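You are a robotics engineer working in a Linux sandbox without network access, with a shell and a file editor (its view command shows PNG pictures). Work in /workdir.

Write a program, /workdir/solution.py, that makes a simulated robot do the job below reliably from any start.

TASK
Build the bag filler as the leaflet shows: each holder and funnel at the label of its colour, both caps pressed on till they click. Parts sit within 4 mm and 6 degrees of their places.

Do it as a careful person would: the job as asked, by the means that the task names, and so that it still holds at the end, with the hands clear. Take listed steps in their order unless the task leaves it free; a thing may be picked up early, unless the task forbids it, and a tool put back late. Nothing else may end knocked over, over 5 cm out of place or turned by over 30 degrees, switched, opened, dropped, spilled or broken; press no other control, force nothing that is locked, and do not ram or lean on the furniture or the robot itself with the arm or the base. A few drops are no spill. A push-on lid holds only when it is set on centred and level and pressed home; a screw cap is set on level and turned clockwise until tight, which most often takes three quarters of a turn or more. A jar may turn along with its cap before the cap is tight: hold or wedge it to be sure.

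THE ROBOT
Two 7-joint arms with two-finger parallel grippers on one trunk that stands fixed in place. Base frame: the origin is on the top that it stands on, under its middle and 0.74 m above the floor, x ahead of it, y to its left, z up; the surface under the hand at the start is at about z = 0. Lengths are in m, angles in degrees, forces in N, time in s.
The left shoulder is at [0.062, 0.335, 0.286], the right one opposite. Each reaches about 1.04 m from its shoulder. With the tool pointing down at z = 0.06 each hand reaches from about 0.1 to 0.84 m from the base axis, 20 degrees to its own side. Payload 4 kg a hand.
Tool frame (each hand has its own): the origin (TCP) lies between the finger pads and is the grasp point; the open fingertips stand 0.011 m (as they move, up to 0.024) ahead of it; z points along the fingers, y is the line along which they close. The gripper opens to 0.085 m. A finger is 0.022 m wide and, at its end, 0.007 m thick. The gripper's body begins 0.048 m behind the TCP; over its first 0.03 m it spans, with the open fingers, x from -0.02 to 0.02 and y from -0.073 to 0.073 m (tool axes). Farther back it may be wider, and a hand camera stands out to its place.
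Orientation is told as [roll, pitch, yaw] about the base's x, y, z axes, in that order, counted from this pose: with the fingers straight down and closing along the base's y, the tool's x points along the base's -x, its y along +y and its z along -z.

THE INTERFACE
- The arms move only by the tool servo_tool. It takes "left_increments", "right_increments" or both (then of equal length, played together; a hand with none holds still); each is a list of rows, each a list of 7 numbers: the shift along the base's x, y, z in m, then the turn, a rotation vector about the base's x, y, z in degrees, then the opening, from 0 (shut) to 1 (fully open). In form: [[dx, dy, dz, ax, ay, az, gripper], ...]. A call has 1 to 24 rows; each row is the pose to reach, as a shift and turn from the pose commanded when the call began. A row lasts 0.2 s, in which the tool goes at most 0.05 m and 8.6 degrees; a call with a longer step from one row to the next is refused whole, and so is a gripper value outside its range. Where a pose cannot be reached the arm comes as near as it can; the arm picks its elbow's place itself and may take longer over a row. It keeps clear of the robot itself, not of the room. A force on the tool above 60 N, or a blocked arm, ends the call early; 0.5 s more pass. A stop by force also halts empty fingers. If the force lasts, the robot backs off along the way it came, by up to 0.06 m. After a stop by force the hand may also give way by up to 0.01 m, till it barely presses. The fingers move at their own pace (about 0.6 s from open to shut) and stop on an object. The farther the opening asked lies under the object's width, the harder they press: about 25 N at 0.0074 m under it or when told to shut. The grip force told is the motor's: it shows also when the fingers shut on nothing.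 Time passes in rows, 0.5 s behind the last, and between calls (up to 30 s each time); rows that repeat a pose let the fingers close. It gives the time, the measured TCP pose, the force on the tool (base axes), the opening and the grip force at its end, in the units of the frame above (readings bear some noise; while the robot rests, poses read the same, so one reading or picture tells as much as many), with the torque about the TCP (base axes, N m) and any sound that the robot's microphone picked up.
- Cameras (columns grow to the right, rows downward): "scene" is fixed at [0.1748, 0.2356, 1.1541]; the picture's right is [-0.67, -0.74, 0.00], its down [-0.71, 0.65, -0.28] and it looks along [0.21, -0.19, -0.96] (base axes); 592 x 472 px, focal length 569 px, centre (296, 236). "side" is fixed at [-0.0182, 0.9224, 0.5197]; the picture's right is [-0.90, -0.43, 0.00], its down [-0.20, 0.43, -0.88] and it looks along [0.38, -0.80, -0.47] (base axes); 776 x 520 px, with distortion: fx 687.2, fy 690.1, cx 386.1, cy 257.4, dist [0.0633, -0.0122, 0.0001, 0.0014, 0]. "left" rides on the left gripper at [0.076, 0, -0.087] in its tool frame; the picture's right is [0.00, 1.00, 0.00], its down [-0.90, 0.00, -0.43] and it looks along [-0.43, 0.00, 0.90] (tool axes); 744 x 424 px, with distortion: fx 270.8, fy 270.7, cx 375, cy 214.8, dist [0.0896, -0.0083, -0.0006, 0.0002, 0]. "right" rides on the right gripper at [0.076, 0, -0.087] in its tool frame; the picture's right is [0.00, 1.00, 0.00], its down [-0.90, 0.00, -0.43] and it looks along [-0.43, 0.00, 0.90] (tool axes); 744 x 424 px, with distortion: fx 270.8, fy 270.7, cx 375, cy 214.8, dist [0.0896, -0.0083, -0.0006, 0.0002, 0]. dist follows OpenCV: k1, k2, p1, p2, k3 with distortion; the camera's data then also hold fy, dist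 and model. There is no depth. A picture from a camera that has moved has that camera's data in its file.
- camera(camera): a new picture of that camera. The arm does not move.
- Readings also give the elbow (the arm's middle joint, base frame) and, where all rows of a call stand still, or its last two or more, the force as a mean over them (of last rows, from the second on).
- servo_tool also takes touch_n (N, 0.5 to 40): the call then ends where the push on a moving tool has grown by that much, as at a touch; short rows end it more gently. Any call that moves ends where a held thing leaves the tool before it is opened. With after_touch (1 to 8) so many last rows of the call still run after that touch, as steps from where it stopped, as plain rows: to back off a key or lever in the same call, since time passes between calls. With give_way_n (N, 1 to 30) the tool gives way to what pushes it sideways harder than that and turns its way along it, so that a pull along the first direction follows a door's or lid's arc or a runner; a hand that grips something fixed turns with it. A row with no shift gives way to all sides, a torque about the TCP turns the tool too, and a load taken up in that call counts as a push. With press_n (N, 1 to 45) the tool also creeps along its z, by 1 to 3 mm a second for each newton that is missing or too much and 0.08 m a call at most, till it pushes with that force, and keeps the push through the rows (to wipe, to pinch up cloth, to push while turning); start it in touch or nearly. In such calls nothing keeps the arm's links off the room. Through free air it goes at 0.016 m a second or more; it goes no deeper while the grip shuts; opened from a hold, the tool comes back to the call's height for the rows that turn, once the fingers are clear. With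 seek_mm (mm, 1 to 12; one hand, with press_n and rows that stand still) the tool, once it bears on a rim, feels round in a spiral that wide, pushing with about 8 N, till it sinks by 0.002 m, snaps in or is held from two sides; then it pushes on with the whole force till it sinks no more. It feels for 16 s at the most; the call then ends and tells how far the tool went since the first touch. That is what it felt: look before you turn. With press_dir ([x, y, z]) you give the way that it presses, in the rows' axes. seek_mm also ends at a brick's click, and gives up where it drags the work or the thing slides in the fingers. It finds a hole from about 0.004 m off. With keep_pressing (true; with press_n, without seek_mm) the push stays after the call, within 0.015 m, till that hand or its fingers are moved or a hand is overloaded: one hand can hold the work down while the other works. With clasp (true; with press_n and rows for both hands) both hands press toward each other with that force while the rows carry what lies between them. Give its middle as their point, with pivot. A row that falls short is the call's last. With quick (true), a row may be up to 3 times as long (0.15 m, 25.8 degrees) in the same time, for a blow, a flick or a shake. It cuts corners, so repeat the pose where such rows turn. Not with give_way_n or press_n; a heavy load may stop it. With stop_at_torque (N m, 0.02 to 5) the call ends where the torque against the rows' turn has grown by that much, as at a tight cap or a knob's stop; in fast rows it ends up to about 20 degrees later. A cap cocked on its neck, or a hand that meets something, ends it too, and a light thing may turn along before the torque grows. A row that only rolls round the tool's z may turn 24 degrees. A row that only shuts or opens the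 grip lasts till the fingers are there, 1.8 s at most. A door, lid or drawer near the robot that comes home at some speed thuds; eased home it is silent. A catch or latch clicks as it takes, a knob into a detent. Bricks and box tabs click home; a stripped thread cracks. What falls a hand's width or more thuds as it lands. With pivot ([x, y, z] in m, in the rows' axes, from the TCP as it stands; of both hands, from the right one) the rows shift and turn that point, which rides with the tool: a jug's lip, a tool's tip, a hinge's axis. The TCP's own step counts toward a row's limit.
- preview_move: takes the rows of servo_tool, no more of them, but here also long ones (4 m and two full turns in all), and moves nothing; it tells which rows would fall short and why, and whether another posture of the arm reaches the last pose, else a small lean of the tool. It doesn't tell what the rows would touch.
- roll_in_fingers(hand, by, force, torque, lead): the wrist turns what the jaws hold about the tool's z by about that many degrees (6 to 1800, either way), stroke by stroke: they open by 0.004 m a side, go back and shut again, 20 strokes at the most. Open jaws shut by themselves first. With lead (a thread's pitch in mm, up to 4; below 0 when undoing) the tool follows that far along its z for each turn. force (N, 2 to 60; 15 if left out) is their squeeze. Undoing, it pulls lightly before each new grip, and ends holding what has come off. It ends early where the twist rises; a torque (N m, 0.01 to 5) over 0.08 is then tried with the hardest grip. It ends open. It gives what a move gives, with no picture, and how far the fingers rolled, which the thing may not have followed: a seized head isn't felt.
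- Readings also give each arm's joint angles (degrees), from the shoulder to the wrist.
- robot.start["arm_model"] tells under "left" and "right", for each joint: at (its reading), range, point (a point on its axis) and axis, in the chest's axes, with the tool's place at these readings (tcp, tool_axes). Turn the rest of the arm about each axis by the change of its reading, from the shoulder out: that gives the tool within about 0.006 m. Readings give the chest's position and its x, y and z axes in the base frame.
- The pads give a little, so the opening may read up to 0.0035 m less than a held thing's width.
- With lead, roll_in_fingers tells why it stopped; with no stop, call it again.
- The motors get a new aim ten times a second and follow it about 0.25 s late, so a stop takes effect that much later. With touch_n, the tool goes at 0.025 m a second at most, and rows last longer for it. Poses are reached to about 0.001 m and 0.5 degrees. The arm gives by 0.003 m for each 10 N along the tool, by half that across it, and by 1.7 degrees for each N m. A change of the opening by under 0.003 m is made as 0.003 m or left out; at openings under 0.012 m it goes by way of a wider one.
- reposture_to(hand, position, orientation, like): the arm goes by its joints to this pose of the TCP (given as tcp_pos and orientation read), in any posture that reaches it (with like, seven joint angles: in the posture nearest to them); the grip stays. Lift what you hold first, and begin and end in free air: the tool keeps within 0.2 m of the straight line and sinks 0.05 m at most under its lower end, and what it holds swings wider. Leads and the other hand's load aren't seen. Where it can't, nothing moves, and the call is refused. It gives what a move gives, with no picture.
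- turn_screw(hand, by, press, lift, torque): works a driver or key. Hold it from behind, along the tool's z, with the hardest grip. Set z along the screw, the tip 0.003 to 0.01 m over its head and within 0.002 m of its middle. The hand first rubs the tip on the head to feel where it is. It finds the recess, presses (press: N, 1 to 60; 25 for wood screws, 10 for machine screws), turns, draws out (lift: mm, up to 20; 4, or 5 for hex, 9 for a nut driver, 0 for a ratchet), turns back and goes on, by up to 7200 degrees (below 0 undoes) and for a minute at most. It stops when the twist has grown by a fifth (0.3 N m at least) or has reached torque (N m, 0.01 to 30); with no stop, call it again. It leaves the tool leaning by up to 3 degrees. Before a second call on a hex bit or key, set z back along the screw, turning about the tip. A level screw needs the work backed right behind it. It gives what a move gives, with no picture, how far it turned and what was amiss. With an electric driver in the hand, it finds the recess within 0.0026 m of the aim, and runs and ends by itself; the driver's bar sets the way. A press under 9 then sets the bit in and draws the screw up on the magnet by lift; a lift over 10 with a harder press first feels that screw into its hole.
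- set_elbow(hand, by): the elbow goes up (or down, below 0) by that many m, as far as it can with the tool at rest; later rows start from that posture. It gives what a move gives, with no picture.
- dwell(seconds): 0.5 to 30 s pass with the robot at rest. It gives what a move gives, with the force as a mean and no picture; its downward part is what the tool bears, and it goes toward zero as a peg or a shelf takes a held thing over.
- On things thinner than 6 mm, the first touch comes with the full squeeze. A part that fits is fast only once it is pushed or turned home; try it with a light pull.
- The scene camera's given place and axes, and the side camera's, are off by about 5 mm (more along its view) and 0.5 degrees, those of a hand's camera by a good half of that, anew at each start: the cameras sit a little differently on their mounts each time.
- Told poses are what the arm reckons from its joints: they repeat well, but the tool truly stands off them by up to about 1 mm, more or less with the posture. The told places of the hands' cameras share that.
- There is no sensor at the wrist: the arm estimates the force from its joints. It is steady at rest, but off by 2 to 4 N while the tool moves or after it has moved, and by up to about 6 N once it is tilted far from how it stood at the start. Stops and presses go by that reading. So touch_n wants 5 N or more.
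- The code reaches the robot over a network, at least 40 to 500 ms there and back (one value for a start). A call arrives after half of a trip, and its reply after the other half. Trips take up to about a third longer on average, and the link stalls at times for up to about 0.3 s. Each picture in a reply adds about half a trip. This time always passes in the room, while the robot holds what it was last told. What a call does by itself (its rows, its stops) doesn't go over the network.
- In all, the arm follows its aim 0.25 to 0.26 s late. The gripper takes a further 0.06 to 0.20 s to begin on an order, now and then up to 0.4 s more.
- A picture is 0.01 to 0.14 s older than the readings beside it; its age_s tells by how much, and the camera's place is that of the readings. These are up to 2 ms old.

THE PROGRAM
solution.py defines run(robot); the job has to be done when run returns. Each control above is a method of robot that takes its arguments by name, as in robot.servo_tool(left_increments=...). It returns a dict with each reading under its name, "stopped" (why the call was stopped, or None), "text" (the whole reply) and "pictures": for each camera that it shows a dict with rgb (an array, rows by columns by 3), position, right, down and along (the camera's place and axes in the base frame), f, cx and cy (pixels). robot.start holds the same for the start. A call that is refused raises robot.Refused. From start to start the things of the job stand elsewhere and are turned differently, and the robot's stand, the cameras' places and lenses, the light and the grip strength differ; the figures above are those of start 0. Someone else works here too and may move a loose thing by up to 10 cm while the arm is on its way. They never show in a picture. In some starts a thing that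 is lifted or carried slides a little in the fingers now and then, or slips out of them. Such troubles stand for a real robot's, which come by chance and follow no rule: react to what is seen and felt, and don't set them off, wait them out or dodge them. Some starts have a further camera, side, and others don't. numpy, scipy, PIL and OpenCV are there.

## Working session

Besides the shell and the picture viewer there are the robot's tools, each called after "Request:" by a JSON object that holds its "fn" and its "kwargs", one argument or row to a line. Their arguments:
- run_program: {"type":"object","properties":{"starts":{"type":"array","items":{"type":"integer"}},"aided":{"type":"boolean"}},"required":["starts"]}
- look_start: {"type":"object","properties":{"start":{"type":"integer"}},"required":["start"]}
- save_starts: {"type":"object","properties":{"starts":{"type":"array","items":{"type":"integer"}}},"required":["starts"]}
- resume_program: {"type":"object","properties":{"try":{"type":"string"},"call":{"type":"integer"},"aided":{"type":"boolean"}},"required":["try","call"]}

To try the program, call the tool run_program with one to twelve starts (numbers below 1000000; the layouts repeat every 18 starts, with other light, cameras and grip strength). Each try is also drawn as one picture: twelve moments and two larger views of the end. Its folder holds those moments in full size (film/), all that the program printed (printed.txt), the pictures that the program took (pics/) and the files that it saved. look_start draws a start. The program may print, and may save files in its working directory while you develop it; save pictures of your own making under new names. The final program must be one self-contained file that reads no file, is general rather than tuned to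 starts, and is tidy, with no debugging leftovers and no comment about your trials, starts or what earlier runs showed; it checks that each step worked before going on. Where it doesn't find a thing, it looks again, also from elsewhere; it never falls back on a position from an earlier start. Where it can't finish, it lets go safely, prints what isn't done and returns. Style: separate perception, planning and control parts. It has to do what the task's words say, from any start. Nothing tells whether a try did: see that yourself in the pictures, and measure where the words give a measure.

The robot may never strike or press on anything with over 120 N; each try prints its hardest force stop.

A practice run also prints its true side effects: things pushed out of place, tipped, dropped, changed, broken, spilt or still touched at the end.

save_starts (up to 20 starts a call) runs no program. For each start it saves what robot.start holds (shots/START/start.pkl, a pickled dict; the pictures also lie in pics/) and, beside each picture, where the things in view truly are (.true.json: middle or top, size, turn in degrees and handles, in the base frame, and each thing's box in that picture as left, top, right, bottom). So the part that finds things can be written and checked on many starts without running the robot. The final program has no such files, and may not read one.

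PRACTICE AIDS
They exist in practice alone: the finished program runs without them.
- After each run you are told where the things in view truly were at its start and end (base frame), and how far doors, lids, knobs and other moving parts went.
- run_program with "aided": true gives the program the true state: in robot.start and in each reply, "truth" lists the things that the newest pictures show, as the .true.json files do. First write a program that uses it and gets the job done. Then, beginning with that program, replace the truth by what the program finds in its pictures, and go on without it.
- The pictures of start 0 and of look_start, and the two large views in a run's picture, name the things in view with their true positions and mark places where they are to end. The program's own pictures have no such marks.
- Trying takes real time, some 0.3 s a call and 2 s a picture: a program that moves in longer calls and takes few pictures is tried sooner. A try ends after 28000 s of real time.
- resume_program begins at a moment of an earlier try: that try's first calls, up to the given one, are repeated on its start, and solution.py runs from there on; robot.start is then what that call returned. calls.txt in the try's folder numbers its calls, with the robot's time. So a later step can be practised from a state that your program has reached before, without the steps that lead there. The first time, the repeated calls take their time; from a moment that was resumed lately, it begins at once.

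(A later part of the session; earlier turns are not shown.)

View /workdir/runs/042_start78/film.png

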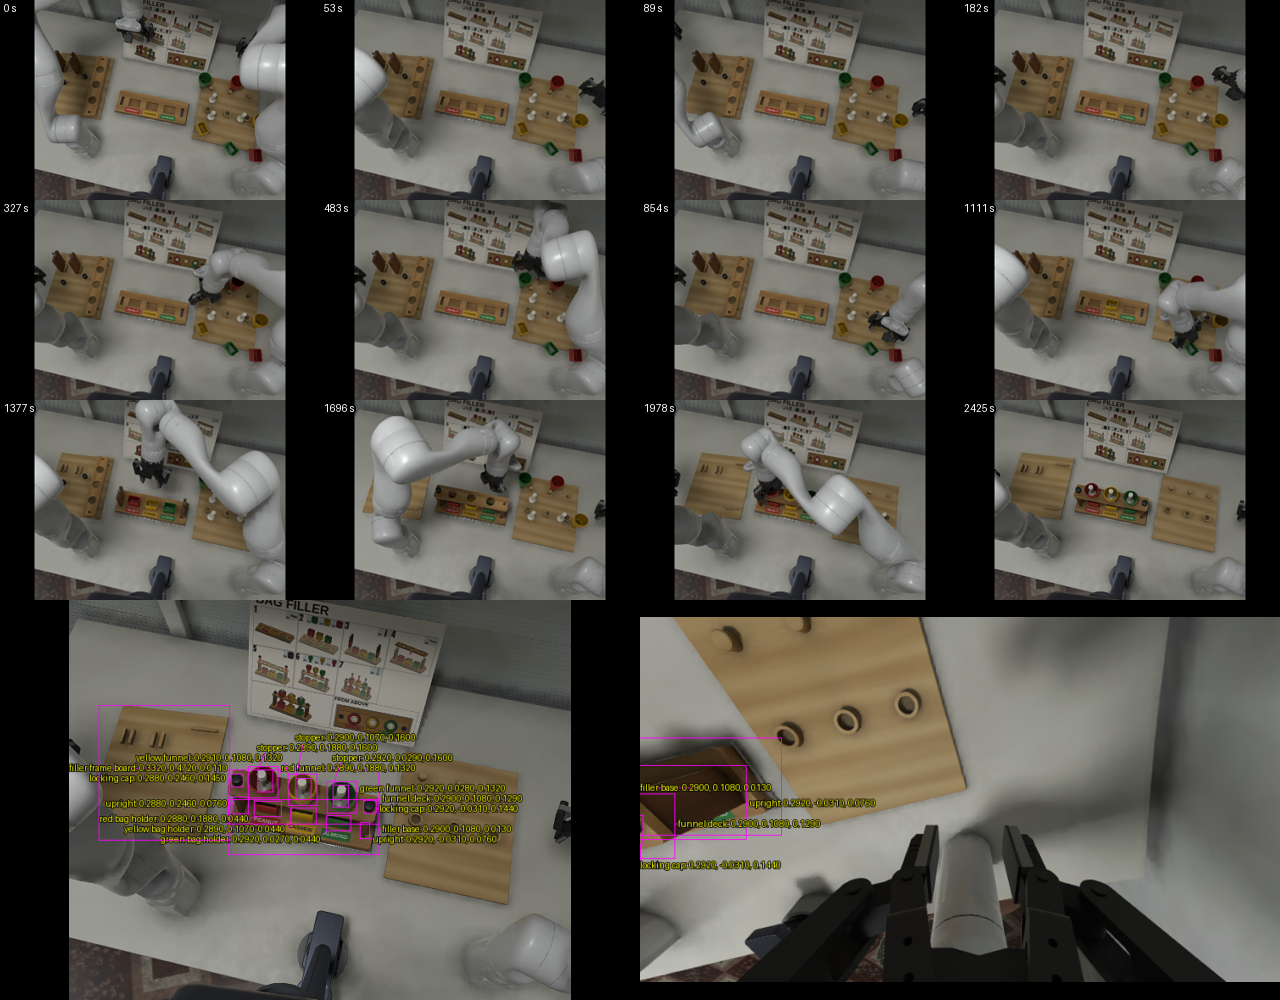

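View /workdir/runs/042_start82/film.png

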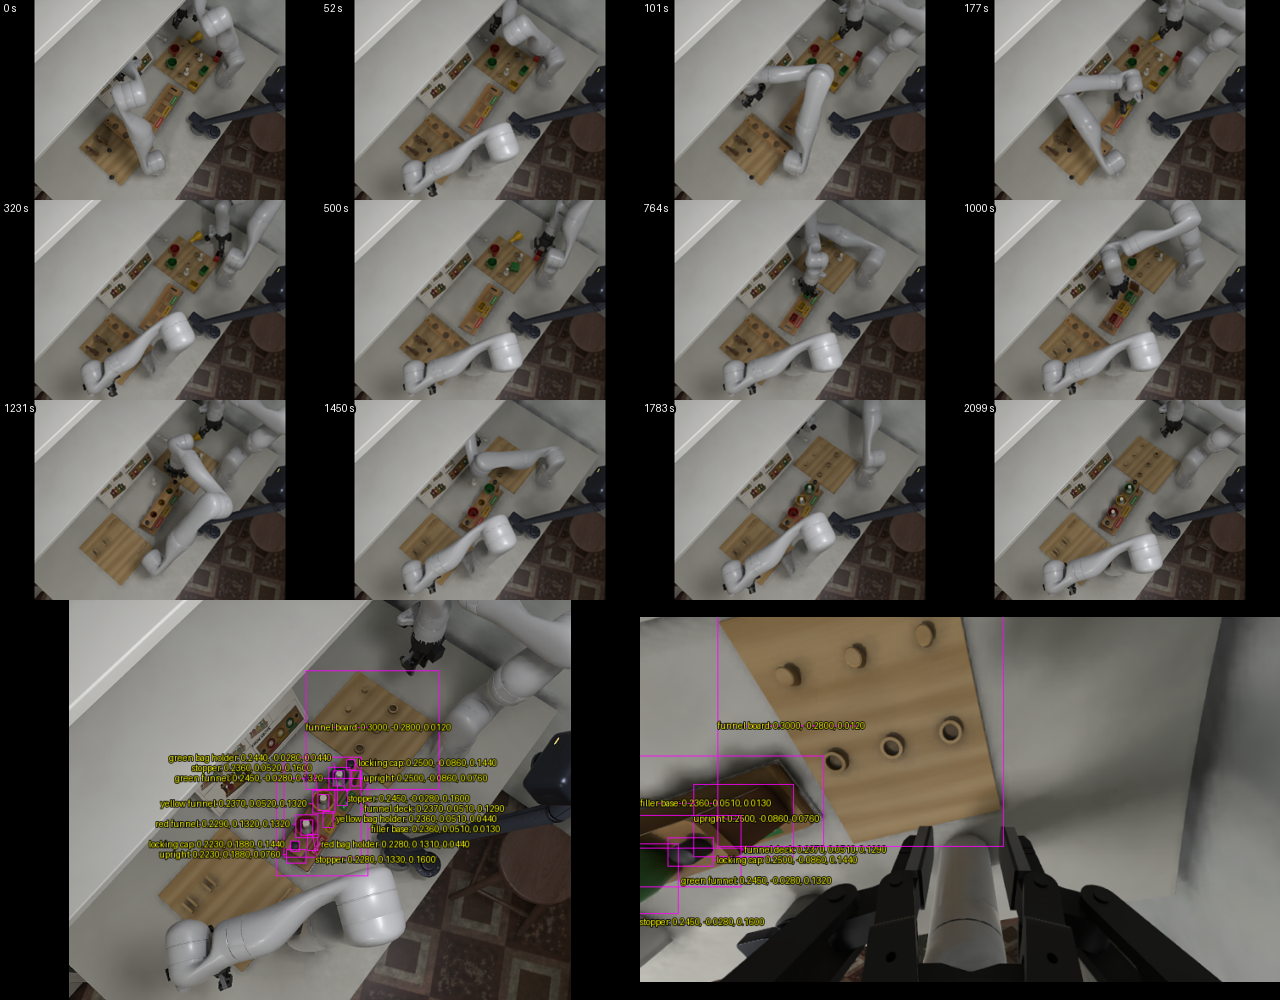

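```bash
cd /workdir && sed -n 2240,2330p solution.py; echo ......; sed -n 2600,2791p solution.py
```

```text
    @property
    def force(self):
        return np.linalg.norm(self.read("force"))

    def is_at(self, goal, metres=0.004, degrees=2.0):
        return are_near(self.pose, goal, metres, degrees)

    def view(self, picture):
        return View(picture, self.calibration, self.posture, self.opening)

    def _call(self, control, told_goal, **arguments):
        """Makes a call that ends at the goal unless it is stopped; gives the reason of a stop, or ''."""
        reply = self.link.call(control, **arguments)
        stopped = reply["stopped"] or ""
        reached = not stopped and are_near(self.told_pose, told_goal, 0.002, 1.0)
        self.told_aim = nudged(told_goal, (0.2 if reached else 1) * step_between(told_goal, self.told_pose))
        self.snapped |= any(sound in str(reply.get("heard")) for sound in ("snap", "click"))
        if self.load and self.opening < self.load.grip.width - 0.0055:
            name, self.load = self.load.thing.kind.name, None
            raise Setback(f"the {name} has slipped out of the {self.name} hand", self.pose[:3, 3])
        return stopped

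    def servo(self, poses, **options):
        """Takes the tool through the poses, one row each."""
        grip = float(np.clip(self.asked_opening / FULL_OPENING, 0, 1))
        told = inverse(self.calibration.drift(self.posture)) @ np.array(poses)
        steps = [step_between(self.told_aim, pose) for pose in told]
        rows = [[*step[:3].tolist(), *np.degrees(step[3:]).tolist(), grip] for step in steps]
        return self._call("servo_tool", told[-1], **{f"{self.name}_increments": rows}, **options)

    def glide(self, poses, **options):
        """Takes the tool through any number of poses, and brings it to rest."""
        for first in range(0, len(poses), self.MOST_ROWS):
            piece = list(poses[first:first + self.MOST_ROWS])
            stopped = self.servo(piece + piece[-1:], **options)
            if stopped:
                return stopped
        return ""

    def feel(self, goal, row, newtons):
        """Takes the tool straight towards the goal till it meets that much force; whether it did."""
        return bool(self.glide(pose_line(self.aim, goal, row, 2.0), touch_n=newtons))

    def move(self, goal, **options):
        """Takes the tool straight to the goal, through free air."""
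        start, force = self.aim, self.force
        for _ in range(3):
            self._mind(self.glide(pose_line(self.aim, goal, 0.02, 4.0), **options), start)
            if self.is_at(goal, 0.002, 1.0):
                return
            self._mind("pushed back" if self.force > force + 7 else "", start)
        raise Setback(f"the {self.name} hand doesn't get where it should")

    def _mind(self, stopped, came_from):
        """Backs off from whatever has stopped the arm in free air."""
        if stopped and "left the tool" not in stopped:
            place = self.pose[:3, 3]
            if self.load:
                self.load.low = False
            self.glide(pose_line(self.aim, came_from, 0.01, 2.0)[:3])
            raise Setback(f"the {self.name} arm has met something", place)

    def press(self, newtons, **options):
        """Pushes down with that force, then eases off where the tool has got to."""
        self.servo([self.aim] * 10, press_n=newtons, press_dir=[0, 0, -1], **options)
        self.told_aim = self.told_pose @ shift(*-self.GIVE * (self.read("force") @ self.told_pose[:3, :3]))
        self.glide(pose_line(self.aim, self.pose, 0.003, 2.0))

    def set_opening(self, opening):
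        self.asked_opening = opening
        self.servo([self.aim] * 2)

    def reposture(self, posture):
        """Takes the arm to the posture by its joints; whether the robot would."""
        start, goal = self.aim, self.arm.tool(posture)
        angles = Rotation.from_matrix((goal @ TOOL_DOWN)[:3, :3]).as_euler("xyz", degrees=True)
        try:
            self._mind(self._call("reposture_to", goal, hand=self.name, position=goal[:3, 3].tolist(),
                                  orientation=angles.tolist(), like=posture.tolist()), start)
        except self.link.robot.Refused:
            return False
        return True

    def _rows_along(self, route):
        """The tool poses of a route, thinned out to what the arm covers in one row each."""
        metres = self.LOADED_ROW if self.load else self.EMPTY_ROW
        poses = [pose for a, b in itertools.pairwise([self.aim, *self.arm.chain(route)[0]])
                 for pose in pose_line(a, b, metres / 3, self.ROW_DEGREES / 3)]
        rows = [self.aim]
        for pose, following in itertools.pairwise(poses):
            if not are_near(rows[-1], following, metres, self.ROW_DEGREES):
......
            return lined
        fresh = Planner(self.scene).stance(hand.name, grip, goal)
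        if fresh is None:
            raise Setback(f"the {goal.kind.name} has moved too far in the fingers")
        hand.move(shift(z=max(fresh.above[2, 3] - hand.aim[2, 3], 0.005)) @ hand.aim)
        self.scout.go(hand, fresh.above, [fresh.tool, fresh.hover])
        return fresh

    def put(self, hand, stance, slot=None):
        thing, sighted = hand.load.thing, slot
        if slot and slot.kind is DECK:
            if not any(hand.travel(self.scout.space(hand), stance.above @ shift(y=aside)) for aside in (0.07, -0.07)):
                raise Setback("the base can't be seen past the deck")
            stance, sighted = self._lined_up(hand, stance, slot), None
        self.scout.go(hand, stance.above, [stance.tool, stance.hover])
        stance = self._lined_up(hand, stance, sighted)
        if slot:
            stance = self._insert(hand, stance, slot, sighted)
        else:
            self._lower(hand, stance, 0)
        self._release(hand, stance, stance.thing.pose)
        if slot:
            self.confirm(hand, thing, slot)
        else:
            thing.doubted = not self.scene.still_has(thing, self.scout.look(hand), 0.006)

    def _release(self, hand, stance, pose):
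        """Lets go of the load, which stays at that pose but is doubted till it has been seen there."""
        thing = hand.load.thing
        thing.pose, thing.examined, thing.doubted = pose, False, True
        self.scene.loose.append(thing)
        self._let_go(hand, stance)

    @staticmethod
    def _lower(hand, stance, depth):
        """Lowers the load till it rests on something; how far above its goal that is."""
        hand.move(shift(z=depth + ENTRY_HEIGHT) @ stance.tool, touch_n=2 * TOUCH)
        hand.feel(shift(z=-0.01) @ stance.tool, 0.002, TOUCH)
        return hand.pose[2, 3] - stance.tool[2, 3]

    def _insert(self, hand, stance, slot, sighted):
        """Lowers the load into the slot. Where it lands on the rim, or seems to have slid so far in the fingers
        that the rim can't be told from the seat, the hand feels round for the way in."""
        for spiral in (3, 5, 5):
            hand.move(shift(z=slot.depth + ENTRY_HEIGHT) @ stance.tool, touch_n=2 * TOUCH)
            stance = self._lined_up(hand, stance, sighted, DOUBTFUL)
            slide = (stance.tool - replace(stance, grip=hand.load.origin.grip).tool)[2, 3]
            if self._lower(hand, stance, slot.depth) > SEATED_METRES or slide > slot.depth / 2:
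                hand.press(9, seek_mm=spiral)
            if hand.pose[2, 3] - stance.tool[2, 3] < min(slot.depth / 2, 0.008):
                return stance
            rise = stance.tool[2, 3] + slot.depth + ENTRY_HEIGHT - hand.aim[2, 3]
            hand.feel(shift(z=rise) @ hand.aim, 0.004, 2 * TOUCH)
        raise Setback(f"the {slot.name} would not go in", stance.thing.middle)

    def confirm(self, hand, thing, slot):
        """Sees that the thing sits in the slot."""
        view = self.scout.look(hand)
        self._expect(thing, self.scene.sits_in(thing, slot, view), "doesn't sit right in its place")
        self.scene.notice(view, but=thing)
        self.seat(thing, slot, [hand.name, other_hand(hand.name)])

    def seat(self, thing, slot, names):
        """Counts the thing as in its place; a cap only once one of the hands has pressed it home."""
        if slot.short:
            planner, cap = Planner(self.scene, [thing]), thing.at(levelled(thing.pose))
            stance = next(filter(None, (planner.stance(name, FINGERTIPS_OVER_CAP, cap, 10) for name in names)), None)
            self._expect(thing, stance and self._press_home(stance, self.scene.part_in(slot)), "would not click on")
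        self.scene.seat(thing, slot)

    def _press_home(self, stance, seated):
        """Presses on a cap with the shut fingertips; whether it clicked, or is home already."""
        hand = self.scout.alone(stance.hand)
        self.scout.go(hand, stance.hover, [stance.tool])
        hand.set_opening(0)
        hand.move(stance.tool)
        hand.snapped = False
        hand.feel(shift(z=-2 * PRESS_RUN) @ stance.tool, 0.002, TOUCH)
        hand.press(24)
        if not hand.snapped:
            hand.press(40)
        height = hand.pose[2, 3] - (seated.pose @ FINGERTIPS_OVER_CAP.tool)[2, 3] + PRESS_RUN
        hand.move(stance.hover)
        return hand.snapped or abs(height) < 0.0025

    def unload(self, hand):
        """Sets what the hand holds back where it was taken, or else at a free spot, or else down as it is."""
        load, planner = hand.load, Planner(self.scene)
        hand.feel(shift(z=0.03) @ hand.aim, 0.005, 2 * TOUCH)
        places = itertools.chain([load.origin.thing], planner.rests(load.thing, hand.name))
        stance = next(filter(None, (planner.stance(hand.name, load.grip, place) for place in places)), None)
        with contextlib.suppress(Setback):
            if stance:
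                self.put(hand, stance)
        if hand.load:
            hand.travel(self.scout.space(hand), shift(z=0.03) @ load.origin.above)
            hand.feel(shift(z=-hand.aim[2, 3]) @ hand.aim, 0.005, TOUCH)
            self._release(hand, load.origin, hand.pose @ inverse(load.grip.tool))


# ======================================================================================================
# Control: the job
# ======================================================================================================

MOST_TRIES_A_PART = 16


class Job:
    """Fills the slots step by step, and after a setback goes on from what the cameras then show."""

    def __init__(self, robot):
        self.scout = Scout(robot)
        self.checked = False

    def make_sure(self, place, afresh):
        """Frees the hands, and looks closely at whatever is in doubt, or is next and doesn't simply stand.
        Afresh, it seeks the next parts all over the table as if they had never been seen."""
        scene = self.scout.scene
        self.free_hands()
        views = [] if place is None else self.scout.look_round(place)
        if afresh:
            scene.forget_next_parts()
        if any(part.doubted for part in scene.seated.values()):
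            views += self.scout.look_over()
        self.scout.search(views)
        for thing, slot in scene.next_parts():
            if not thing.examined and (thing.pose[2, 2] < 0.995 or scene.is_in(thing, slot)):
                thing.doubted = True
        self.scout.search(views)

    def advance(self, chance, detour):
        """Brings one part into its slot or towards it; after each step of the leaflet, looks the filler over."""
        scene, fitter = self.scout.scene, Fitter(self.scout)
        if scene.awaits_review() or not scene.open_slots():
            self.scout.look_over()
            self.checked = not scene.open_slots() and not scene.base.doubted
            return
        for thing, slot in scene.next_parts():
            if scene.is_in(thing, slot):
                fitter.seat(thing, slot, HANDS)
                return
        move = next_move(scene, chance, detour)
        if move is None:
            for thing, _ in scene.next_parts():
                thing.doubted = True
            raise Setback(f"no way was found to bring the {scene.open_slots()[0].name} to its place")
        (fitter.shove if isinstance(move, Shove) else fitter.transfer)(move)

    def free_hands(self):
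        for hand in self.scout.hands.values():
            if hand.load:
                Fitter(self.scout).unload(hand)

    def build(self):
        place, afresh, tries, setbacks, most_seated = None, False, 0, 0, 0
        while not self.checked:
            if tries == MOST_TRIES_A_PART:
                raise Defeat("there have been too many setbacks in a row")
            tries += 1
            try:
                if self.scout.scene is None:
                    self.scout.explore()
                self.make_sure(place, afresh)
                chance = np.random.default_rng(tries) if setbacks > 1 or tries > 4 else None
                self.advance(chance, detour=setbacks > 3 and tries % 3 == 0)
                place, afresh = None, False
            except Setback as setback:
                print(f"Setback: {setback}.")
                setbacks += 1
                place, afresh = setback.place, setbacks % 4 == 0
            if self.scout.scene and len(self.scout.scene.seated) > most_seated:
                tries, setbacks, most_seated = 0, 0, len(self.scout.scene.seated)

    def finish(self):
        """Lets go, takes the hands out of the way and tells what isn't done."""
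        for step in (self.free_hands, *(partial(self.scout.park, hand) for hand in self.scout.hands.values())):
            with contextlib.suppress(Setback):
                step()
        scene = self.scout.scene
        undone = [slot.name for slot in scene.slots if slot not in scene.seated] if scene else ["all parts"]
        print(f"Not in place: {', '.join(undone)}." if undone else "The bag filler is built.")


def run(robot):
    job = Job(robot)
    try:
        job.build()
    except Defeat as defeat:
        print(f"Giving up: {defeat}.")
    except (robot.Refused, ArithmeticError, LookupError, ValueError, cv2.error) as error:
        print(f"Giving up after an error: {error!r}.")
    job.finish()
```

```bash
cd /workdir && awk '{print $4}' runs/042_start79/calls.txt | sort | uniq -c; sed -n 380,470p runs/042_start79/calls.txt | tr '\n' ';'; ls runs/042_start79/pics | head -20; ls runs/042_start79/pics | wc -l; cat tools/dbg.py
```

```text
    129 camera
    129 reposture_to
    428 servo_tool
380 849.0 s servo_tool;381 850.5 s servo_tool;382 850.6 s camera;383 852.0 s servo_tool;384 855.7 s servo_tool;385 855.9 s camera;386 858.1 s servo_tool;387 859.6 s servo_tool;388 860.9 s servo_tool;389 864.9 s servo_tool;390 867.0 s reposture_to;391 870.1 s reposture_to;392 871.6 s servo_tool;393 873.8 s reposture_to;394 876.1 s servo_tool;395 876.3 s camera;396 879.5 s servo_tool;397 879.7 s camera;398 881.8 s servo_tool;399 884.8 s servo_tool;400 886.3 s servo_tool;401 888.0 s servo_tool;402 889.5 s servo_tool;403 889.6 s camera;404 891.7 s servo_tool;405 893.2 s servo_tool;406 894.8 s servo_tool;407 897.3 s servo_tool;408 900.0 s servo_tool;409 901.4 s servo_tool;410 903.4 s servo_tool;411 909.1 s servo_tool;412 910.6 s servo_tool;413 910.8 s camera;414 912.1 s servo_tool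;415 916.0 s servo_tool;416 916.2 s camera;417 918.4 s servo_tool;418 919.9 s servo_tool;419 921.1 s servo_tool;420 927.3 s servo_tool;421 932.6 s servo_tool;422 932.8 s camera;423 935.4 s servo_tool;424 935.6 s camera;425 937.5 s servo_tool;426 940.5 s servo_tool;427 941.8 s servo_tool;428 943.6 s servo_tool;429 945.1 s servo_tool;430 945.3 s camera;431 948.7 s servo_tool;432 950.2 s reposture_to;433 951.7 s servo_tool;434 953.0 s reposture_to;435 954.3 s servo_tool;436 955.5 s reposture_to;437 956.8 s servo_tool;438 957.9 s reposture_to;439 959.0 s servo_tool;440 960.5 s servo_tool;441 962.2 s servo_tool;442 964.7 s servo_tool;443 967.4 s servo_tool;444 968.9 s servo_tool;445 970.8 s servo_tool;446 971.9 s servo_tool;447 975.1 s servo_tool;448 977.3 s reposture_to;449 979.0 s servo_tool;450 981.6 s reposture_to;451 983.3 s servo_tool;452 985.6 s reposture_to;453 987.5 s servo_tool;454 992.9 s servo_tool;455 993.1 s camera;456 995.8 s servo_tool;457 997.3 s reposture_to;458 999.8 s servo_tool;459 1000.0 s camera;460 1004.3 s servo_tool;461 1004.6 s camera;462 1008.6 s servo_tool;463 1008.9 s camera;464 1015.7 s servo_tool;465 1018.0 s reposture_to;466 1020.0 s servo_tool;467 1024.9 s servo_tool;468 1027.0 s reposture_to;469 1030.9 s servo_tool;470 1031.1 s camera;000_left.json
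000_left.png
000_right.json
000_right.png
000_scene.json
000_scene.png
000_side.json
000_side.png
001_left.json
001_left.png
002_right.json
002_right.png
014_right.json
014_right.png
016_right.json
016_right.png
018_right.json
018_right.png
023_right.json
023_right.png
266


# ---------------- development hooks (not part of the final file)
import pickle,time,traceback,resource
_LOG=open('log.txt','w');_VIEWS=[];_S={'truth':[],'n':0,'job':None,'t0':time.time()}
def L(*a): print(*a,file=_LOG,flush=True)
def _mm(v): return np.round(np.asarray(v)*1000,1).tolist()
_KN={'filler base':BASE,'funnel deck':DECK,'locking cap':CAP,'upright':UPRIGHT,'stopper':STOPPER}
def _err(thing):
    c=[t for t in _S['truth'] if (_KN.get(t['name']) or {'holder':HOLDER,'funnel':FUNNEL}.get(t['name'].split()[-1])) is thing.kind]
    if not c: return ''
    t=min(c,key=lambda t:np.linalg.norm(thing.middle-t['centre']))
    return f"err{_mm(thing.middle-t['centre'])} tilt {angle_between(thing.pose[:3,2],Z):.1f}/{t['tilt']}"+(f" dyaw {(heading(thing.pose[:,0])-t['yaw']+90)%180-90:.1f}" if thing.kind.period else '')
_call=Link.call
def _logged(s,c,**a):
    t=s.readings['time'];_S['n']+=1;h=a.get('hand') or ('left' if 'left_increments' in a else 'right')
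    try: o=_call(s,c,**a)
    except s.robot.Refused as e: L('   REFUSED',c,str(e)[:200]);raise
    L('  ',_S['n'],c[:5],h[0],len(a.get(h+'_increments',[])),{k:v for k,v in a.items() if 'incr' not in k and k not in('hand','position','orientation','like')} or '',f"t{o['time']:.0f}",_mm(_S['hands'][h].pose[:3,3]),'F',o[h+'_force'],'w',round(o[h+'_grip_width']*1000,1),(o['stopped'] or '').split(': ',1)[-1].replace('the force on the tool changed by as much as was asked','TOUCH').split('; the comm')[0][:150],{k:v for k,v in o.items() if k not in _KEYS and 'allow' not in k and 'mean' not in k and 'stopped' not in k and 'so far' not in k} or '')
    return o
Link.call=_logged
def _look(s,hand):
    o=s.link.robot.camera(camera=hand.name);_S['n']+=1;_S['truth']=o.get('truth') or [];p=o['pictures'][hand.name]
    _VIEWS.append(dict(n=_S['n'],tag=traceback.extract_stack()[-2].name,hand=hand.name,pic={**p,'rgb':cv2.imencode('.png',np.asarray(p['rgb'],np.uint8))[1]},truth=o.get('truth'),w=hand.opening,tool=hand.pose,q={k:h.posture for k,h in s.hands.items()},errors=hand.calibration.errors.copy(),
        things=[(t.kind.name,t.pose.copy(),t.colour) for t in s.scene.things] if s.scene else [],load=hand.load and (hand.load.thing.kind.name,hand.pose@inverse(hand.load.grip.tool),hand.load.thing.colour)))
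    L('  ',_S['n'],'LOOK',hand.name[0],'view',len(_VIEWS)-1,_VIEWS[-1]['tag'])
    return hand.view(p)
Scout.look=_look
def _wrap(name):
    f=globals()[name]
    def g(thing,*a,**k):
        sc,seen=f(thing,*a,**k);L('     ',name,thing.kind.name,round(float(sc),2),'moved',_mm(seen.middle-thing.middle),round(apart(seen.pose,thing.pose)[1],1),_err(seen));return sc,seen
    globals()[name]=g
_wrap('followed')
_sih=seen_in_hand
def seen_in_hand(thing,view,downs):
    seen=_sih(thing,view,downs);L('      inhand',thing.kind.name,round(float(support(seen,[view])),2),'moved',_mm(seen.middle-thing.middle),round(apart(seen.pose,thing.pose)[1],1),_err(seen));return seen
_nt=next_move
def next_move(scene,chance=None,detour=False):
    t0=time.process_time();tr=_nt(scene,chance,detour)
    if isinstance(tr,Shove): L('PLAN call',_S['n'],'SHOVE',tr.thing.kind.name,tr.thing.middle.round(3),tr.hand,'tilt %.0f'%tilts_of(tr.start),_mm((tr.end-tr.start)[:2,3]),'cpu %.0f'%(time.process_time()-t0))
    elif tr: a,b=tr.taking,tr.setting;L('PLAN call',_S['n'],tr.thing.colour,tr.thing.kind.name,tr.thing.middle.round(3),'->',tr.slot.name if tr.slot else b.thing.middle.round(3),a.hand,'grip',GRIPS[a.thing.kind].index(a.grip)//24,f"tilts {tilts_of(a.tool):.0f}/{tilts_of(b.tool):.0f} cpu {time.process_time()-t0:.0f} MB {resource.getrusage(0).ru_maxrss//1024} real {time.time()-_S['t0']:.0f}")
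    return tr
_si=Setback.__init__
def _si2(s,r,place=None): _si(s,r,place);L('SETBACK',r)
Setback.__init__=_si2
_run=run
def run(robot):
    global _KEYS
    _KEYS=set(robot.start)
    try: _run(robot)
    finally:
        pickle.dump(_VIEWS,open('views.pkl','wb'));print('calls',_S['n'],'views',len(_VIEWS),'cpu',round(time.process_time()),'real',round(time.time()-_S['t0']),'MB',resource.getrusage(0).ru_maxrss//1024)
_idf=Scene.identify
def _idf2(s,thing,views):
    t0=time.process_time();_idf(s,thing,views);r=thing in s.loose;L('IDENT',thing.kind.name,r,len(views),'views',thing.middle.round(3),'sup %.2f'%support(thing,views,s.others(thing)),_err(thing),'cpu %.0f'%(time.process_time()-t0));return r
Scene.identify=_idf2
_rev=Scene.revise
def _rev2(s,views,anyhow=True):
    t0=time.process_time();old=list(s.things);_rev(s,views,anyhow)
    L('REVISE',len(views),'views cpu %.0f'%(time.process_time()-t0),'gone',[t.kind.name for t in old if t not in s.things],'new',[(t.kind.name,t.middle.round(3).tolist(),round(float(support(t,nearest_views(views,t.middle,6),s.others(t))),2),_err(t),t.doubted) for t in s.things if t not in old and (len(old)>4 or t.doubted)][:4],'missing',[k.name for k,_ in s.missing()])
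Scene.revise=_rev2

_low=Space.lowered
def _low2(s,start,route):
    r=_low(s,start,route);f=lambda q:(s.arm.chain(q)[0][:,2,3]*1000).round()
    L('      lowered mean z %.0f -> %.0f'%(f(route).mean(),f(r).mean()),len(route),len(r));return r
Space.lowered=_low2
_notice=Scene.notice
def _notice2(s,view,but=None):
    r=_notice(s,view,but)
    if r: L('NOTICE',[(t.kind.name,t.middle.round(3).tolist(),_err(t)) for t in s.things if t.doubted and t is not but])
    return r
Scene.notice=_notice2

_sci=Scout.__init__
def _sci2(s,robot): _sci(s,robot);_S['hands']=s.hands
Scout.__init__=_sci2
_sa=Scene.seen_about
def _sa2(s,part,views):
    seen=_sa(s,part,views);m,d=misfit(seen,part.pose);L('REVIEW',part.kind.name,'%.1f/%.0f sup %.2f'%(m*1e3,d,support(seen,nearest_views(views,part.middle,6),s.others(part))),_err(seen));return seen
Scene.seen_about=_sa2

_hc=Hand._call
def _hc2(s,control,goal,**a):
    q0=s.posture;t0=s.told_aim
    try: return _hc(s,control,goal,**a)
    finally:
        sc=_S.get('scout')
        if sc is not None and sc.scene:
            g=sc.space(s).link_gaps(s.posture)[0]
            if g<0.008: L('TIGHT link gap %.0f'%(g*1e3),s.name,s.posture.tolist(),'from',q0.tolist())
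        if control=='servo_tool' and 'touch_n' not in a and 'press_n' not in a:
            rows=a[s.name+'_increments'];run_=s.arm.track(q0,[nudged(t0,np.r_[r[:3],np.radians(r[3:6])]) for r in rows])
            if len(run_)==len(rows):
                d=np.abs(s.arm.links(run_[-1])[1]-s.arm.links(s.posture)[1]).max()
                if d>0.03: L('SWUNG %.0f mm'%(d*1e3),s.name,s.posture.tolist(),'pred',run_[-1].round().tolist(),'from',q0.tolist())
Hand._call=_hc2
_sci3=Scout.__init__
def _sci4(s,robot): _sci3(s,robot);_S['scout']=s
Scout.__init__=_sci4
_fb=Scene.follow_base
def _fb2(s,views):
    t0=time.process_time();p=s.base.pose.copy();_fb(s,views);L('BASE moved %.1f mm %.1f deg'%(apart(p,s.base.pose)[0]*1e3,apart(p,s.base.pose)[1]),'doubted',s.base.doubted,len(views),'views',_err(s.base),'cpu %.0f'%(time.process_time()-t0))
Scene.follow_base=_fb2
_hs=has_slid
def has_slid(*a):
    r=_hs(*a)
    if r: L('SLID')
    return r
```

```bash
cd /workdir && export OMP_NUM_THREADS=1; ls -d runs/*/log.txt | tail -4; f=$(grep -l snap runs/*/log.txt | tail -1); echo $f; grep -n -B4 -A3 "'press_n': 24" $f | cut -c1-210 | head -40
cat > /tmp/presses.py <<'E'
import glob,sys
for d in sys.argv[1:]:
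    rows=[l.split() for l in open(d+'/calls.txt') if l[:1].isdigit()]
    n=[int(r[0]) for r in rows];t=[float(r[1]) for r in rows];k=[r[3] for r in rows]
    dt=[0]+[b-a for a,b in zip(t,t[1:])]
    lat=min(x for x,c in zip(dt[1:],k[1:]) if c=='camera')
    print(d,'shortest camera call %.1f'%lat)
    for i in range(3,len(n)-4):
        if all(c=='servo_tool' for c in k[i-3:i+3]):
            a=dt[i-3:i+5]
            if 1.1<=a[0]<=2.6 and 1.3<=a[1]<=2.4 and 1.8<=a[2]<=3.6 and 2.5<=a[3]<=3.4 and 1.0<=a[4]<=2.1 and a[3]>a[4]+0.8:
                print('   call',n[i],'t',t[i],[round(x,1) for x in a],[c[0] for c in k[i+3:i+5]])
E
python3 /tmp/presses.py $(dirname $f) runs/041_start7* runs/042_start*
```

```text
runs/039_start55/log.txt
runs/039_start57/log.txt
runs/040_start52/log.txt
runs/040_start55/log.txt
runs/040_start55/log.txt
492-   382 servo l 3  t880 [400.6, 234.2, 259.8] F [0.3, -0.2, 0.4] w 42.5  
493-   383 servo l 2  t882 [400.7, 234.2, 259.7] F [0.3, 0.0, 0.3] w 0.0  
494-   384 servo l 5  t884 [400.2, 233.7, 189.7] F [0.3, -1.0, -0.2] w 0.0  
495-   385 servo l 9 {'touch_n': 6.0} t886 [401.0, 233.2, 179.0] F [-1.1, -1.1, 0.9] w 0.0 TOUCH 
496:   386 servo l 10 {'press_n': 24, 'press_dir': [0, 0, -1]} t889 [401.5, 232.5, 177.3] F [-1.4, 0.9, 22.3] w 0.0  {'heard': 'snap'}
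497-   387 servo l 4  t890 [401.4, 232.9, 177.4] F [-0.1, -1.2, 7.7] w 0.0  
498-   388 servo l 6  t892 [399.6, 234.6, 256.9] F [1.0, -1.0, 0.8] w 0.0  
499-   389 servo l 2  t893 [400.0, 233.3, 259.9] F [0.6, -1.0, -0.5] w 0.0  
--
594-   458 repos l 0  t1051 [173.4, 74.7, 260.4] F [0.3, -1.2, 0.2] w 43.2  
595-   459 servo l 2  t1052 [173.3, 74.6, 260.3] F [0.4, -1.3, 0.2] w 0.0  
596-   460 servo l 5  t1054 [172.9, 73.9, 189.8] F [1.2, -0.1, 0.9] w 0.0  
597-   461 servo l 9 {'touch_n': 6.0} t1056 [172.9, 73.2, 186.3] F [0.1, 0.7, 1.3] w 0.0 TOUCH 
598:   462 servo l 10 {'press_n': 24, 'press_dir': [0, 0, -1]} t1058 [172.2, 72.0, 185.7] F [-0.1, 1.7, 23.6] w 0.0  
599-   463 servo l 4  t1060 [172.8, 73.3, 186.0] F [0.9, -0.2, 7.7] w 0.0  
600-   464 servo l 10 {'press_n': 40, 'press_dir': [0, 0, -1]} t1062 [172.0, 71.4, 185.2] F [-0.7, 3.3, 41.6] w 0.0  
601-   465 servo l 6  t1064 [172.5, 73.3, 186.0] F [0.9, -0.7, 10.7] w 0.0  
--
665-   514 servo l 4  t1155 [170.9, 77.2, 260.0] F [0.1, -0.7, -0.6] w 42.5  
666-   515 servo l 2  t1156 [170.9, 77.3, 259.9] F [0.1, -0.8, -0.6] w 0.0  
667-   516 servo l 5  t1158 [171.2, 77.9, 189.6] F [0.6, -1.0, 1.0] w 0.0  
668-   517 servo l 9 {'touch_n': 6.0} t1161 [170.3, 77.4, 178.6] F [0.3, -0.2, 1.4] w 0.0 TOUCH 
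669:   518 servo l 10 {'press_n': 24, 'press_dir': [0, 0, -1]} t1163 [171.6, 77.6, 177.2] F [-2.3, 1.8, 22.3] w 0.0  {'heard': 'snap'}
670-   519 servo l 4  t1165 [171.1, 77.8, 177.5] F [-0.3, -0.9, 4.4] w 0.0  
671-   520 servo l 6  t1167 [169.2, 77.5, 259.5] F [0.5, -0.8, -0.7] w 0.0  
672-   521 servo l 8  t1169 [279.4, 144.6, 258.0] F [1.2, -1.9, 0.5] w 0.0  
runs/040_start55 shortest camera call 0.1
   call 386 t 888.8 [1.5, 1.7, 2.4, 2.7, 1.5, 1.9, 1.1, 4.4] ['s', 's']
   call 462 t 1058.3 [1.5, 1.7, 1.9, 2.6, 1.5, 2.7, 1.9, 1.7] ['s', 's']
   call 518 t 1163.3 [1.5, 1.7, 2.4, 2.7, 1.4, 1.9, 2.4, 0.2] ['s', 'c']
runs/041_start71 shortest camera call 0.1
   call 325 t 726.8 [2.1, 1.7, 2.2, 2.8, 1.6, 1.9, 4.7, 1.5] ['s', 's']
   call 361 t 811.0 [1.9, 1.7, 2.7, 2.7, 1.5, 1.9, 1.2, 2.0] ['s', 's']
runs/041_start72 shortest camera call 0.1
   call 392 t 833.6 [1.5, 1.7, 2.5, 2.7, 1.5, 2.0, 1.1, 5.3] ['s', 's']
   call 423 t 894.8 [1.5, 1.7, 2.2, 2.7, 1.5, 1.9, 1.1, 3.0] ['s', 's']
runs/041_start73 shortest camera call 0.1
   call 306 t 689.0 [1.6, 1.7, 2.5, 2.6, 1.5, 2.2, 1.1, 3.2] ['s', 's']
   call 343 t 758.4 [1.5, 1.7, 2.3, 2.7, 1.5, 2.7, 1.6, 2.0] ['s', 's']
runs/041_start74 shortest camera call 0.1
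   call 433 t 988.5 [1.4, 1.7, 2.3, 2.6, 1.5, 1.9, 5.2, 1.5] ['s', 's']
   call 502 t 1141.4 [1.5, 1.7, 2.2, 2.7, 1.5, 1.8, 1.1, 3.2] ['s', 's']
runs/041_start75 shortest camera call 0.1
   call 350 t 794.6 [1.6, 1.7, 2.4, 2.7, 1.5, 1.9, 1.2, 4.6] ['s', 's']
   call 383 t 858.8 [1.5, 1.7, 2.1, 2.7, 1.6, 1.9, 1.1, 4.3] ['s', 's']
runs/041_start76 shortest camera call 0.0
   call 348 t 787.7 [1.4, 1.6, 2.6, 2.6, 1.4, 1.8, 1.0, 3.7] ['s', 's']
   call 395 t 884.6 [1.4, 1.6, 2.1, 2.8, 1.4, 1.8, 2.3, 0.1] ['s', 'c']
runs/042_start77 shortest camera call 0.0
   call 522 t 1129.0 [1.3, 1.6, 2.1, 2.5, 1.3, 1.8, 0.9, 3.4] ['s', 's']
   call 550 t 1178.3 [1.4, 1.5, 2.4, 2.5, 1.4, 1.7, 1.0, 5.5] ['s', 's']
runs/042_start78 shortest camera call 0.2
   call 604 t 1661.4 [1.6, 1.7, 2.4, 2.8, 1.5, 2.0, 1.1, 3.8] ['s', 's']
   call 634 t 1722.2 [1.5, 1.8, 2.4, 2.8, 1.5, 2.0, 1.1, 3.0] ['s', 's']
runs/042_start79 shortest camera call 0.1
   call 408 t 900.0 [1.5, 1.6, 2.5, 2.7, 1.4, 2.0, 5.7, 1.5] ['s', 's']
   call 443 t 967.4 [1.5, 1.7, 2.5, 2.7, 1.5, 1.9, 1.1, 3.2] ['s', 's']
runs/042_start80 shortest camera call 0.1
   call 321 t 698.5 [1.4, 1.6, 2.7, 2.6, 1.5, 2.7, 1.6, 1.9] ['s', 's']
   call 354 t 759.9 [1.4, 1.6, 2.4, 2.7, 1.5, 1.8, 1.0, 3.5] ['s', 's']
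runs/042_start81 shortest camera call 0.3
   call 331 t 845.8 [1.7, 1.9, 2.8, 2.9, 1.6, 2.1, 1.3, 3.8] ['s', 's']
runs/042_start82 shortest camera call 0.1
   call 541 t 1172.0 [1.5, 1.6, 2.3, 2.7, 1.4, 1.8, 4.4, 1.5] ['s', 's']
   call 579 t 1240.8 [1.4, 1.7, 2.2, 2.6, 1.5, 1.8, 1.0, 5.9] ['s', 's']
```

```bash
cd /workdir && python3 - <<'E'
rows=[l.split() for l in open('runs/042_start81/calls.txt') if l[:1].isdigit()]
t=[float(r[1]) for r in rows]
print(' '.join(f"{r[0]}{r[3][0]}:{t[i]-t[i-1]:.1f}" for i,r in enumerate(rows) if 270<=i<=400))
E
cmp solution.py /tmp/final_c.py && cat > solution.py <<'E'
def run(robot):
    s = robot.start
    print("time", s["time"], "heard", s.get("heard"), "left", s["left_tcp_pos"], s["left_force"], "right", s["right_tcp_pos"], s["right_force"])
E
```

```text
271c:0.3 272s:1.6 273s:4.1 274c:0.4 275s:2.5 276s:1.7 277s:1.5 278s:6.0 279s:2.9 280c:0.4 281s:3.2 282c:0.3 283s:2.2 284s:3.1 285s:1.7 286s:2.0 287s:1.7 288c:0.4 289s:5.2 290r:2.4 291s:5.6 292s:1.7 293s:2.7 294s:2.6 295s:2.9 296s:1.7 297s:2.8 298s:1.3 299s:6.4 300s:1.5 301s:3.0 302s:1.3 303c:0.4 304s:1.6 305s:4.1 306c:0.4 307s:2.5 308s:1.7 309s:1.5 310s:5.8 311r:2.3 312s:3.9 313r:1.9 314c:0.4 315s:3.0 316c:0.4 317s:2.1 318s:3.2 319s:1.5 320s:2.1 321s:1.6 322c:0.4 323s:1.8 324r:1.4 325s:1.3 326r:1.3 327s:1.2 328s:1.7 329s:1.9 330s:2.8 331s:2.9 332s:1.6 333s:2.1 334s:1.3 335s:3.8 336c:0.3 337s:5.2 338c:0.4 339s:2.1 340r:2.5 341s:2.4 342s:5.9 343c:0.4 344s:5.1 345c:0.4 346s:5.7 347r:2.5 348s:4.9 349r:2.3 350s:3.6 351r:2.4 352s:3.1 353s:1.9 354c:0.4 355s:1.7 356s:3.8 357c:0.4 358s:2.5 359s:1.7 360s:1.5 361s:5.2 362c:0.4 363s:3.3 364c:0.3 365s:2.6 366s:5.7 367s:2.1 368s:1.6 369s:2.1 370s:1.7 371c:0.3 372s:4.1 373r:2.7 374s:1.8 375s:3.8 376r:1.9 377s:2.3 378c:0.4 379s:1.6 380s:3.9 381c:0.4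 382s:2.5 383s:1.7 384s:1.4 385s:5.6 386r:2.4 387s:2.9 388c:0.4 389s:3.6 390c:0.4 391s:3.1 392s:5.7 393s:2.1 394s:1.7 395s:1.9 396s:1.6 397c:0.4 398s:6.8 399r:2.5 400s:2.1 401s:3.0
```

Request:
{"fn": "resume_program", "kwargs": {
  "try": "042_start80",
  "call": 323
}}

```text
start 80: the program ran to its end; ended at 703 s after 0 calls; force stops 0; side effects: filler cap is still touched; picture: runs/043_start80/film.png
truly, at the start (base frame, m): filler base middle [0.321, 0.104, 0.013], turned -23.0 degrees; upright middle [0.511, 0.514, 0.078], turned -93.0 degrees; upright middle [0.507, 0.439, 0.078], turned -93.0 degrees; funnel deck middle [0.431, 0.338, 0.021], turned -3.0 degrees; red bag holder middle [0.239, -0.373, 0.034], turned -112.0 degrees; red funnel middle [0.437, -0.253, 0.05], turned -124.0 degrees; stopper middle [0.248, -0.31, 0.047], turned -177.0 degrees; yellow bag holder middle [0.222, -0.203, 0.034], turned 12.0 degrees; yellow funnel middle [0.411, -0.413, 0.05], turned -30.0 degrees; stopper middle [0.336, -0.312, 0.047], turned 32.0 degrees; green bag holder middle [0.2, -0.302, 0.034], turned -86.0 degrees; green funnel middle [0.332, -0.212, 0.05], turned 18.0 degrees; stopper middle [0.323, -0.4, 0.047], turned 20.0 degrees; locking cap middle [0.232, 0.427, 0.01], turned -43.0 degrees; locking cap middle [0.387, 0.456, 0.018], turned 26.0 degrees; filler leaflet middle [0.62, 0.05, 0.133], turned -90.0 degrees
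truly, at the end (base frame, m): filler base middle [0.321, 0.104, 0.013], turned -23.0 degrees; upright middle [0.195, 0.157, 0.076], turned 157.0 degrees; upright middle [0.449, 0.05, 0.076], turned 157.0 degrees; funnel deck middle [0.324, 0.103, 0.129], turned -23.0 degrees; red bag holder middle [0.248, 0.136, 0.044], turned -23.0 degrees; red funnel middle [0.437, -0.253, 0.05], turned -124.0 degrees; stopper middle [0.248, -0.31, 0.047], turned -177.0 degrees; yellow bag holder middle [0.321, 0.104, 0.044], turned -23.0 degrees; yellow funnel middle [0.411, -0.413, 0.05], turned -30.0 degrees; stopper middle [0.336, -0.312, 0.047], turned 32.0 degrees; green bag holder middle [0.395, 0.073, 0.044], turned -23.0 degrees; green funnel middle [0.332, -0.212, 0.05], turned 18.0 degrees; stopper middle [0.323, -0.4, 0.047], turned 20.0 degrees; locking cap middle [0.197, 0.156, 0.145], turned -122.0 degrees; locking cap middle [0.387, 0.456, 0.018], turned 26.0 degrees; funnel board middle [0.31, -0.295, 0.012], turned -86.0 degrees
time 702.7 heard None left [0.1996, 0.1542, 0.178] [0.0, 1.4, 39.4] right [0.2573, -0.3806, 0.27] [-0.3, 1.9, 2.1]
```

Request:
{"fn": "resume_program", "kwargs": {
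  "try": "041_start73",
  "call": 345
}}

```text
start 73: the program ran to its end; ended at 763 s after 0 calls; force stops 0; side effects: filler cap is still touched; picture: runs/044_start73/film.png
truly, at the start (base frame, m): filler base middle [0.284, 0.156, 0.013], turned 34.0 degrees; upright middle [0.385, 0.581, 0.078], turned -83.0 degrees; upright middle [0.393, 0.506, 0.078], turned -83.0 degrees; funnel deck middle [0.336, 0.394, 0.021], turned 7.0 degrees; red bag holder middle [0.193, -0.261, 0.034], turned -113.0 degrees; red funnel middle [0.432, -0.172, 0.05], turned -90.0 degrees; stopper middle [0.415, -0.237, 0.047], turned -36.0 degrees; yellow bag holder middle [0.264, -0.046, 0.034], turned 25.0 degrees; yellow funnel middle [0.321, -0.305, 0.05], turned 42.0 degrees; stopper middle [0.491, -0.322, 0.039], turned -127.0 degrees; green bag holder middle [0.218, -0.157, 0.034], turned -47.0 degrees; green funnel middle [0.439, -0.044, 0.05], turned 126.0 degrees; stopper middle [0.497, -0.122, 0.047], turned -148.0 degrees; locking cap middle [0.224, 0.598, 0.018], turned -47.0 degrees; locking cap middle [0.191, 0.516, 0.018], turned 112.0 degrees; funnel board middle [0.337, -0.172, 0.012], turned -90.0 degrees
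truly, at the end (base frame, m): filler base middle [0.284, 0.156, 0.013], turned 34.0 degrees; upright middle [0.17, 0.078, 0.076], turned -146.0 degrees; upright middle [0.398, 0.234, 0.076], turned -146.0 degrees; funnel deck middle [0.284, 0.156, 0.129], turned 34.0 degrees; red bag holder middle [0.219, 0.111, 0.044], turned 34.0 degrees; red funnel middle [0.432, -0.172, 0.05], turned -90.0 degrees; stopper middle [0.415, -0.237, 0.047], turned -36.0 degrees; yellow bag holder middle [0.285, 0.156, 0.044], turned 34.0 degrees; yellow funnel middle [0.321, -0.305, 0.05], turned 42.0 degrees; stopper middle [0.491, -0.322, 0.039], turned -127.0 degrees; green bag holder middle [0.351, 0.202, 0.044], turned 34.0 degrees; green funnel middle [0.439, -0.044, 0.05], turned 126.0 degrees; stopper middle [0.497, -0.122, 0.047], turned -148.0 degrees; locking cap middle [0.17, 0.077, 0.145], turned -174.0 degrees; locking cap middle [0.398, 0.233, 0.144], turned 48.0 degrees; funnel board middle [0.337, -0.172, 0.012], turned -90.0 degrees
time 762.6 heard None left [0.1717, 0.0752, 0.1782] [-3.1, 2.6, 38.3] right [0.2574, -0.3813, 0.2708] [-0.1, -1.9, 0.6]
```

```bash
cd /workdir && cp solution.py /tmp/probe.py && cp /tmp/final_c.py solution.py && cmp solution.py /tmp/final_c.py && echo restored
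```

```text
restored
```

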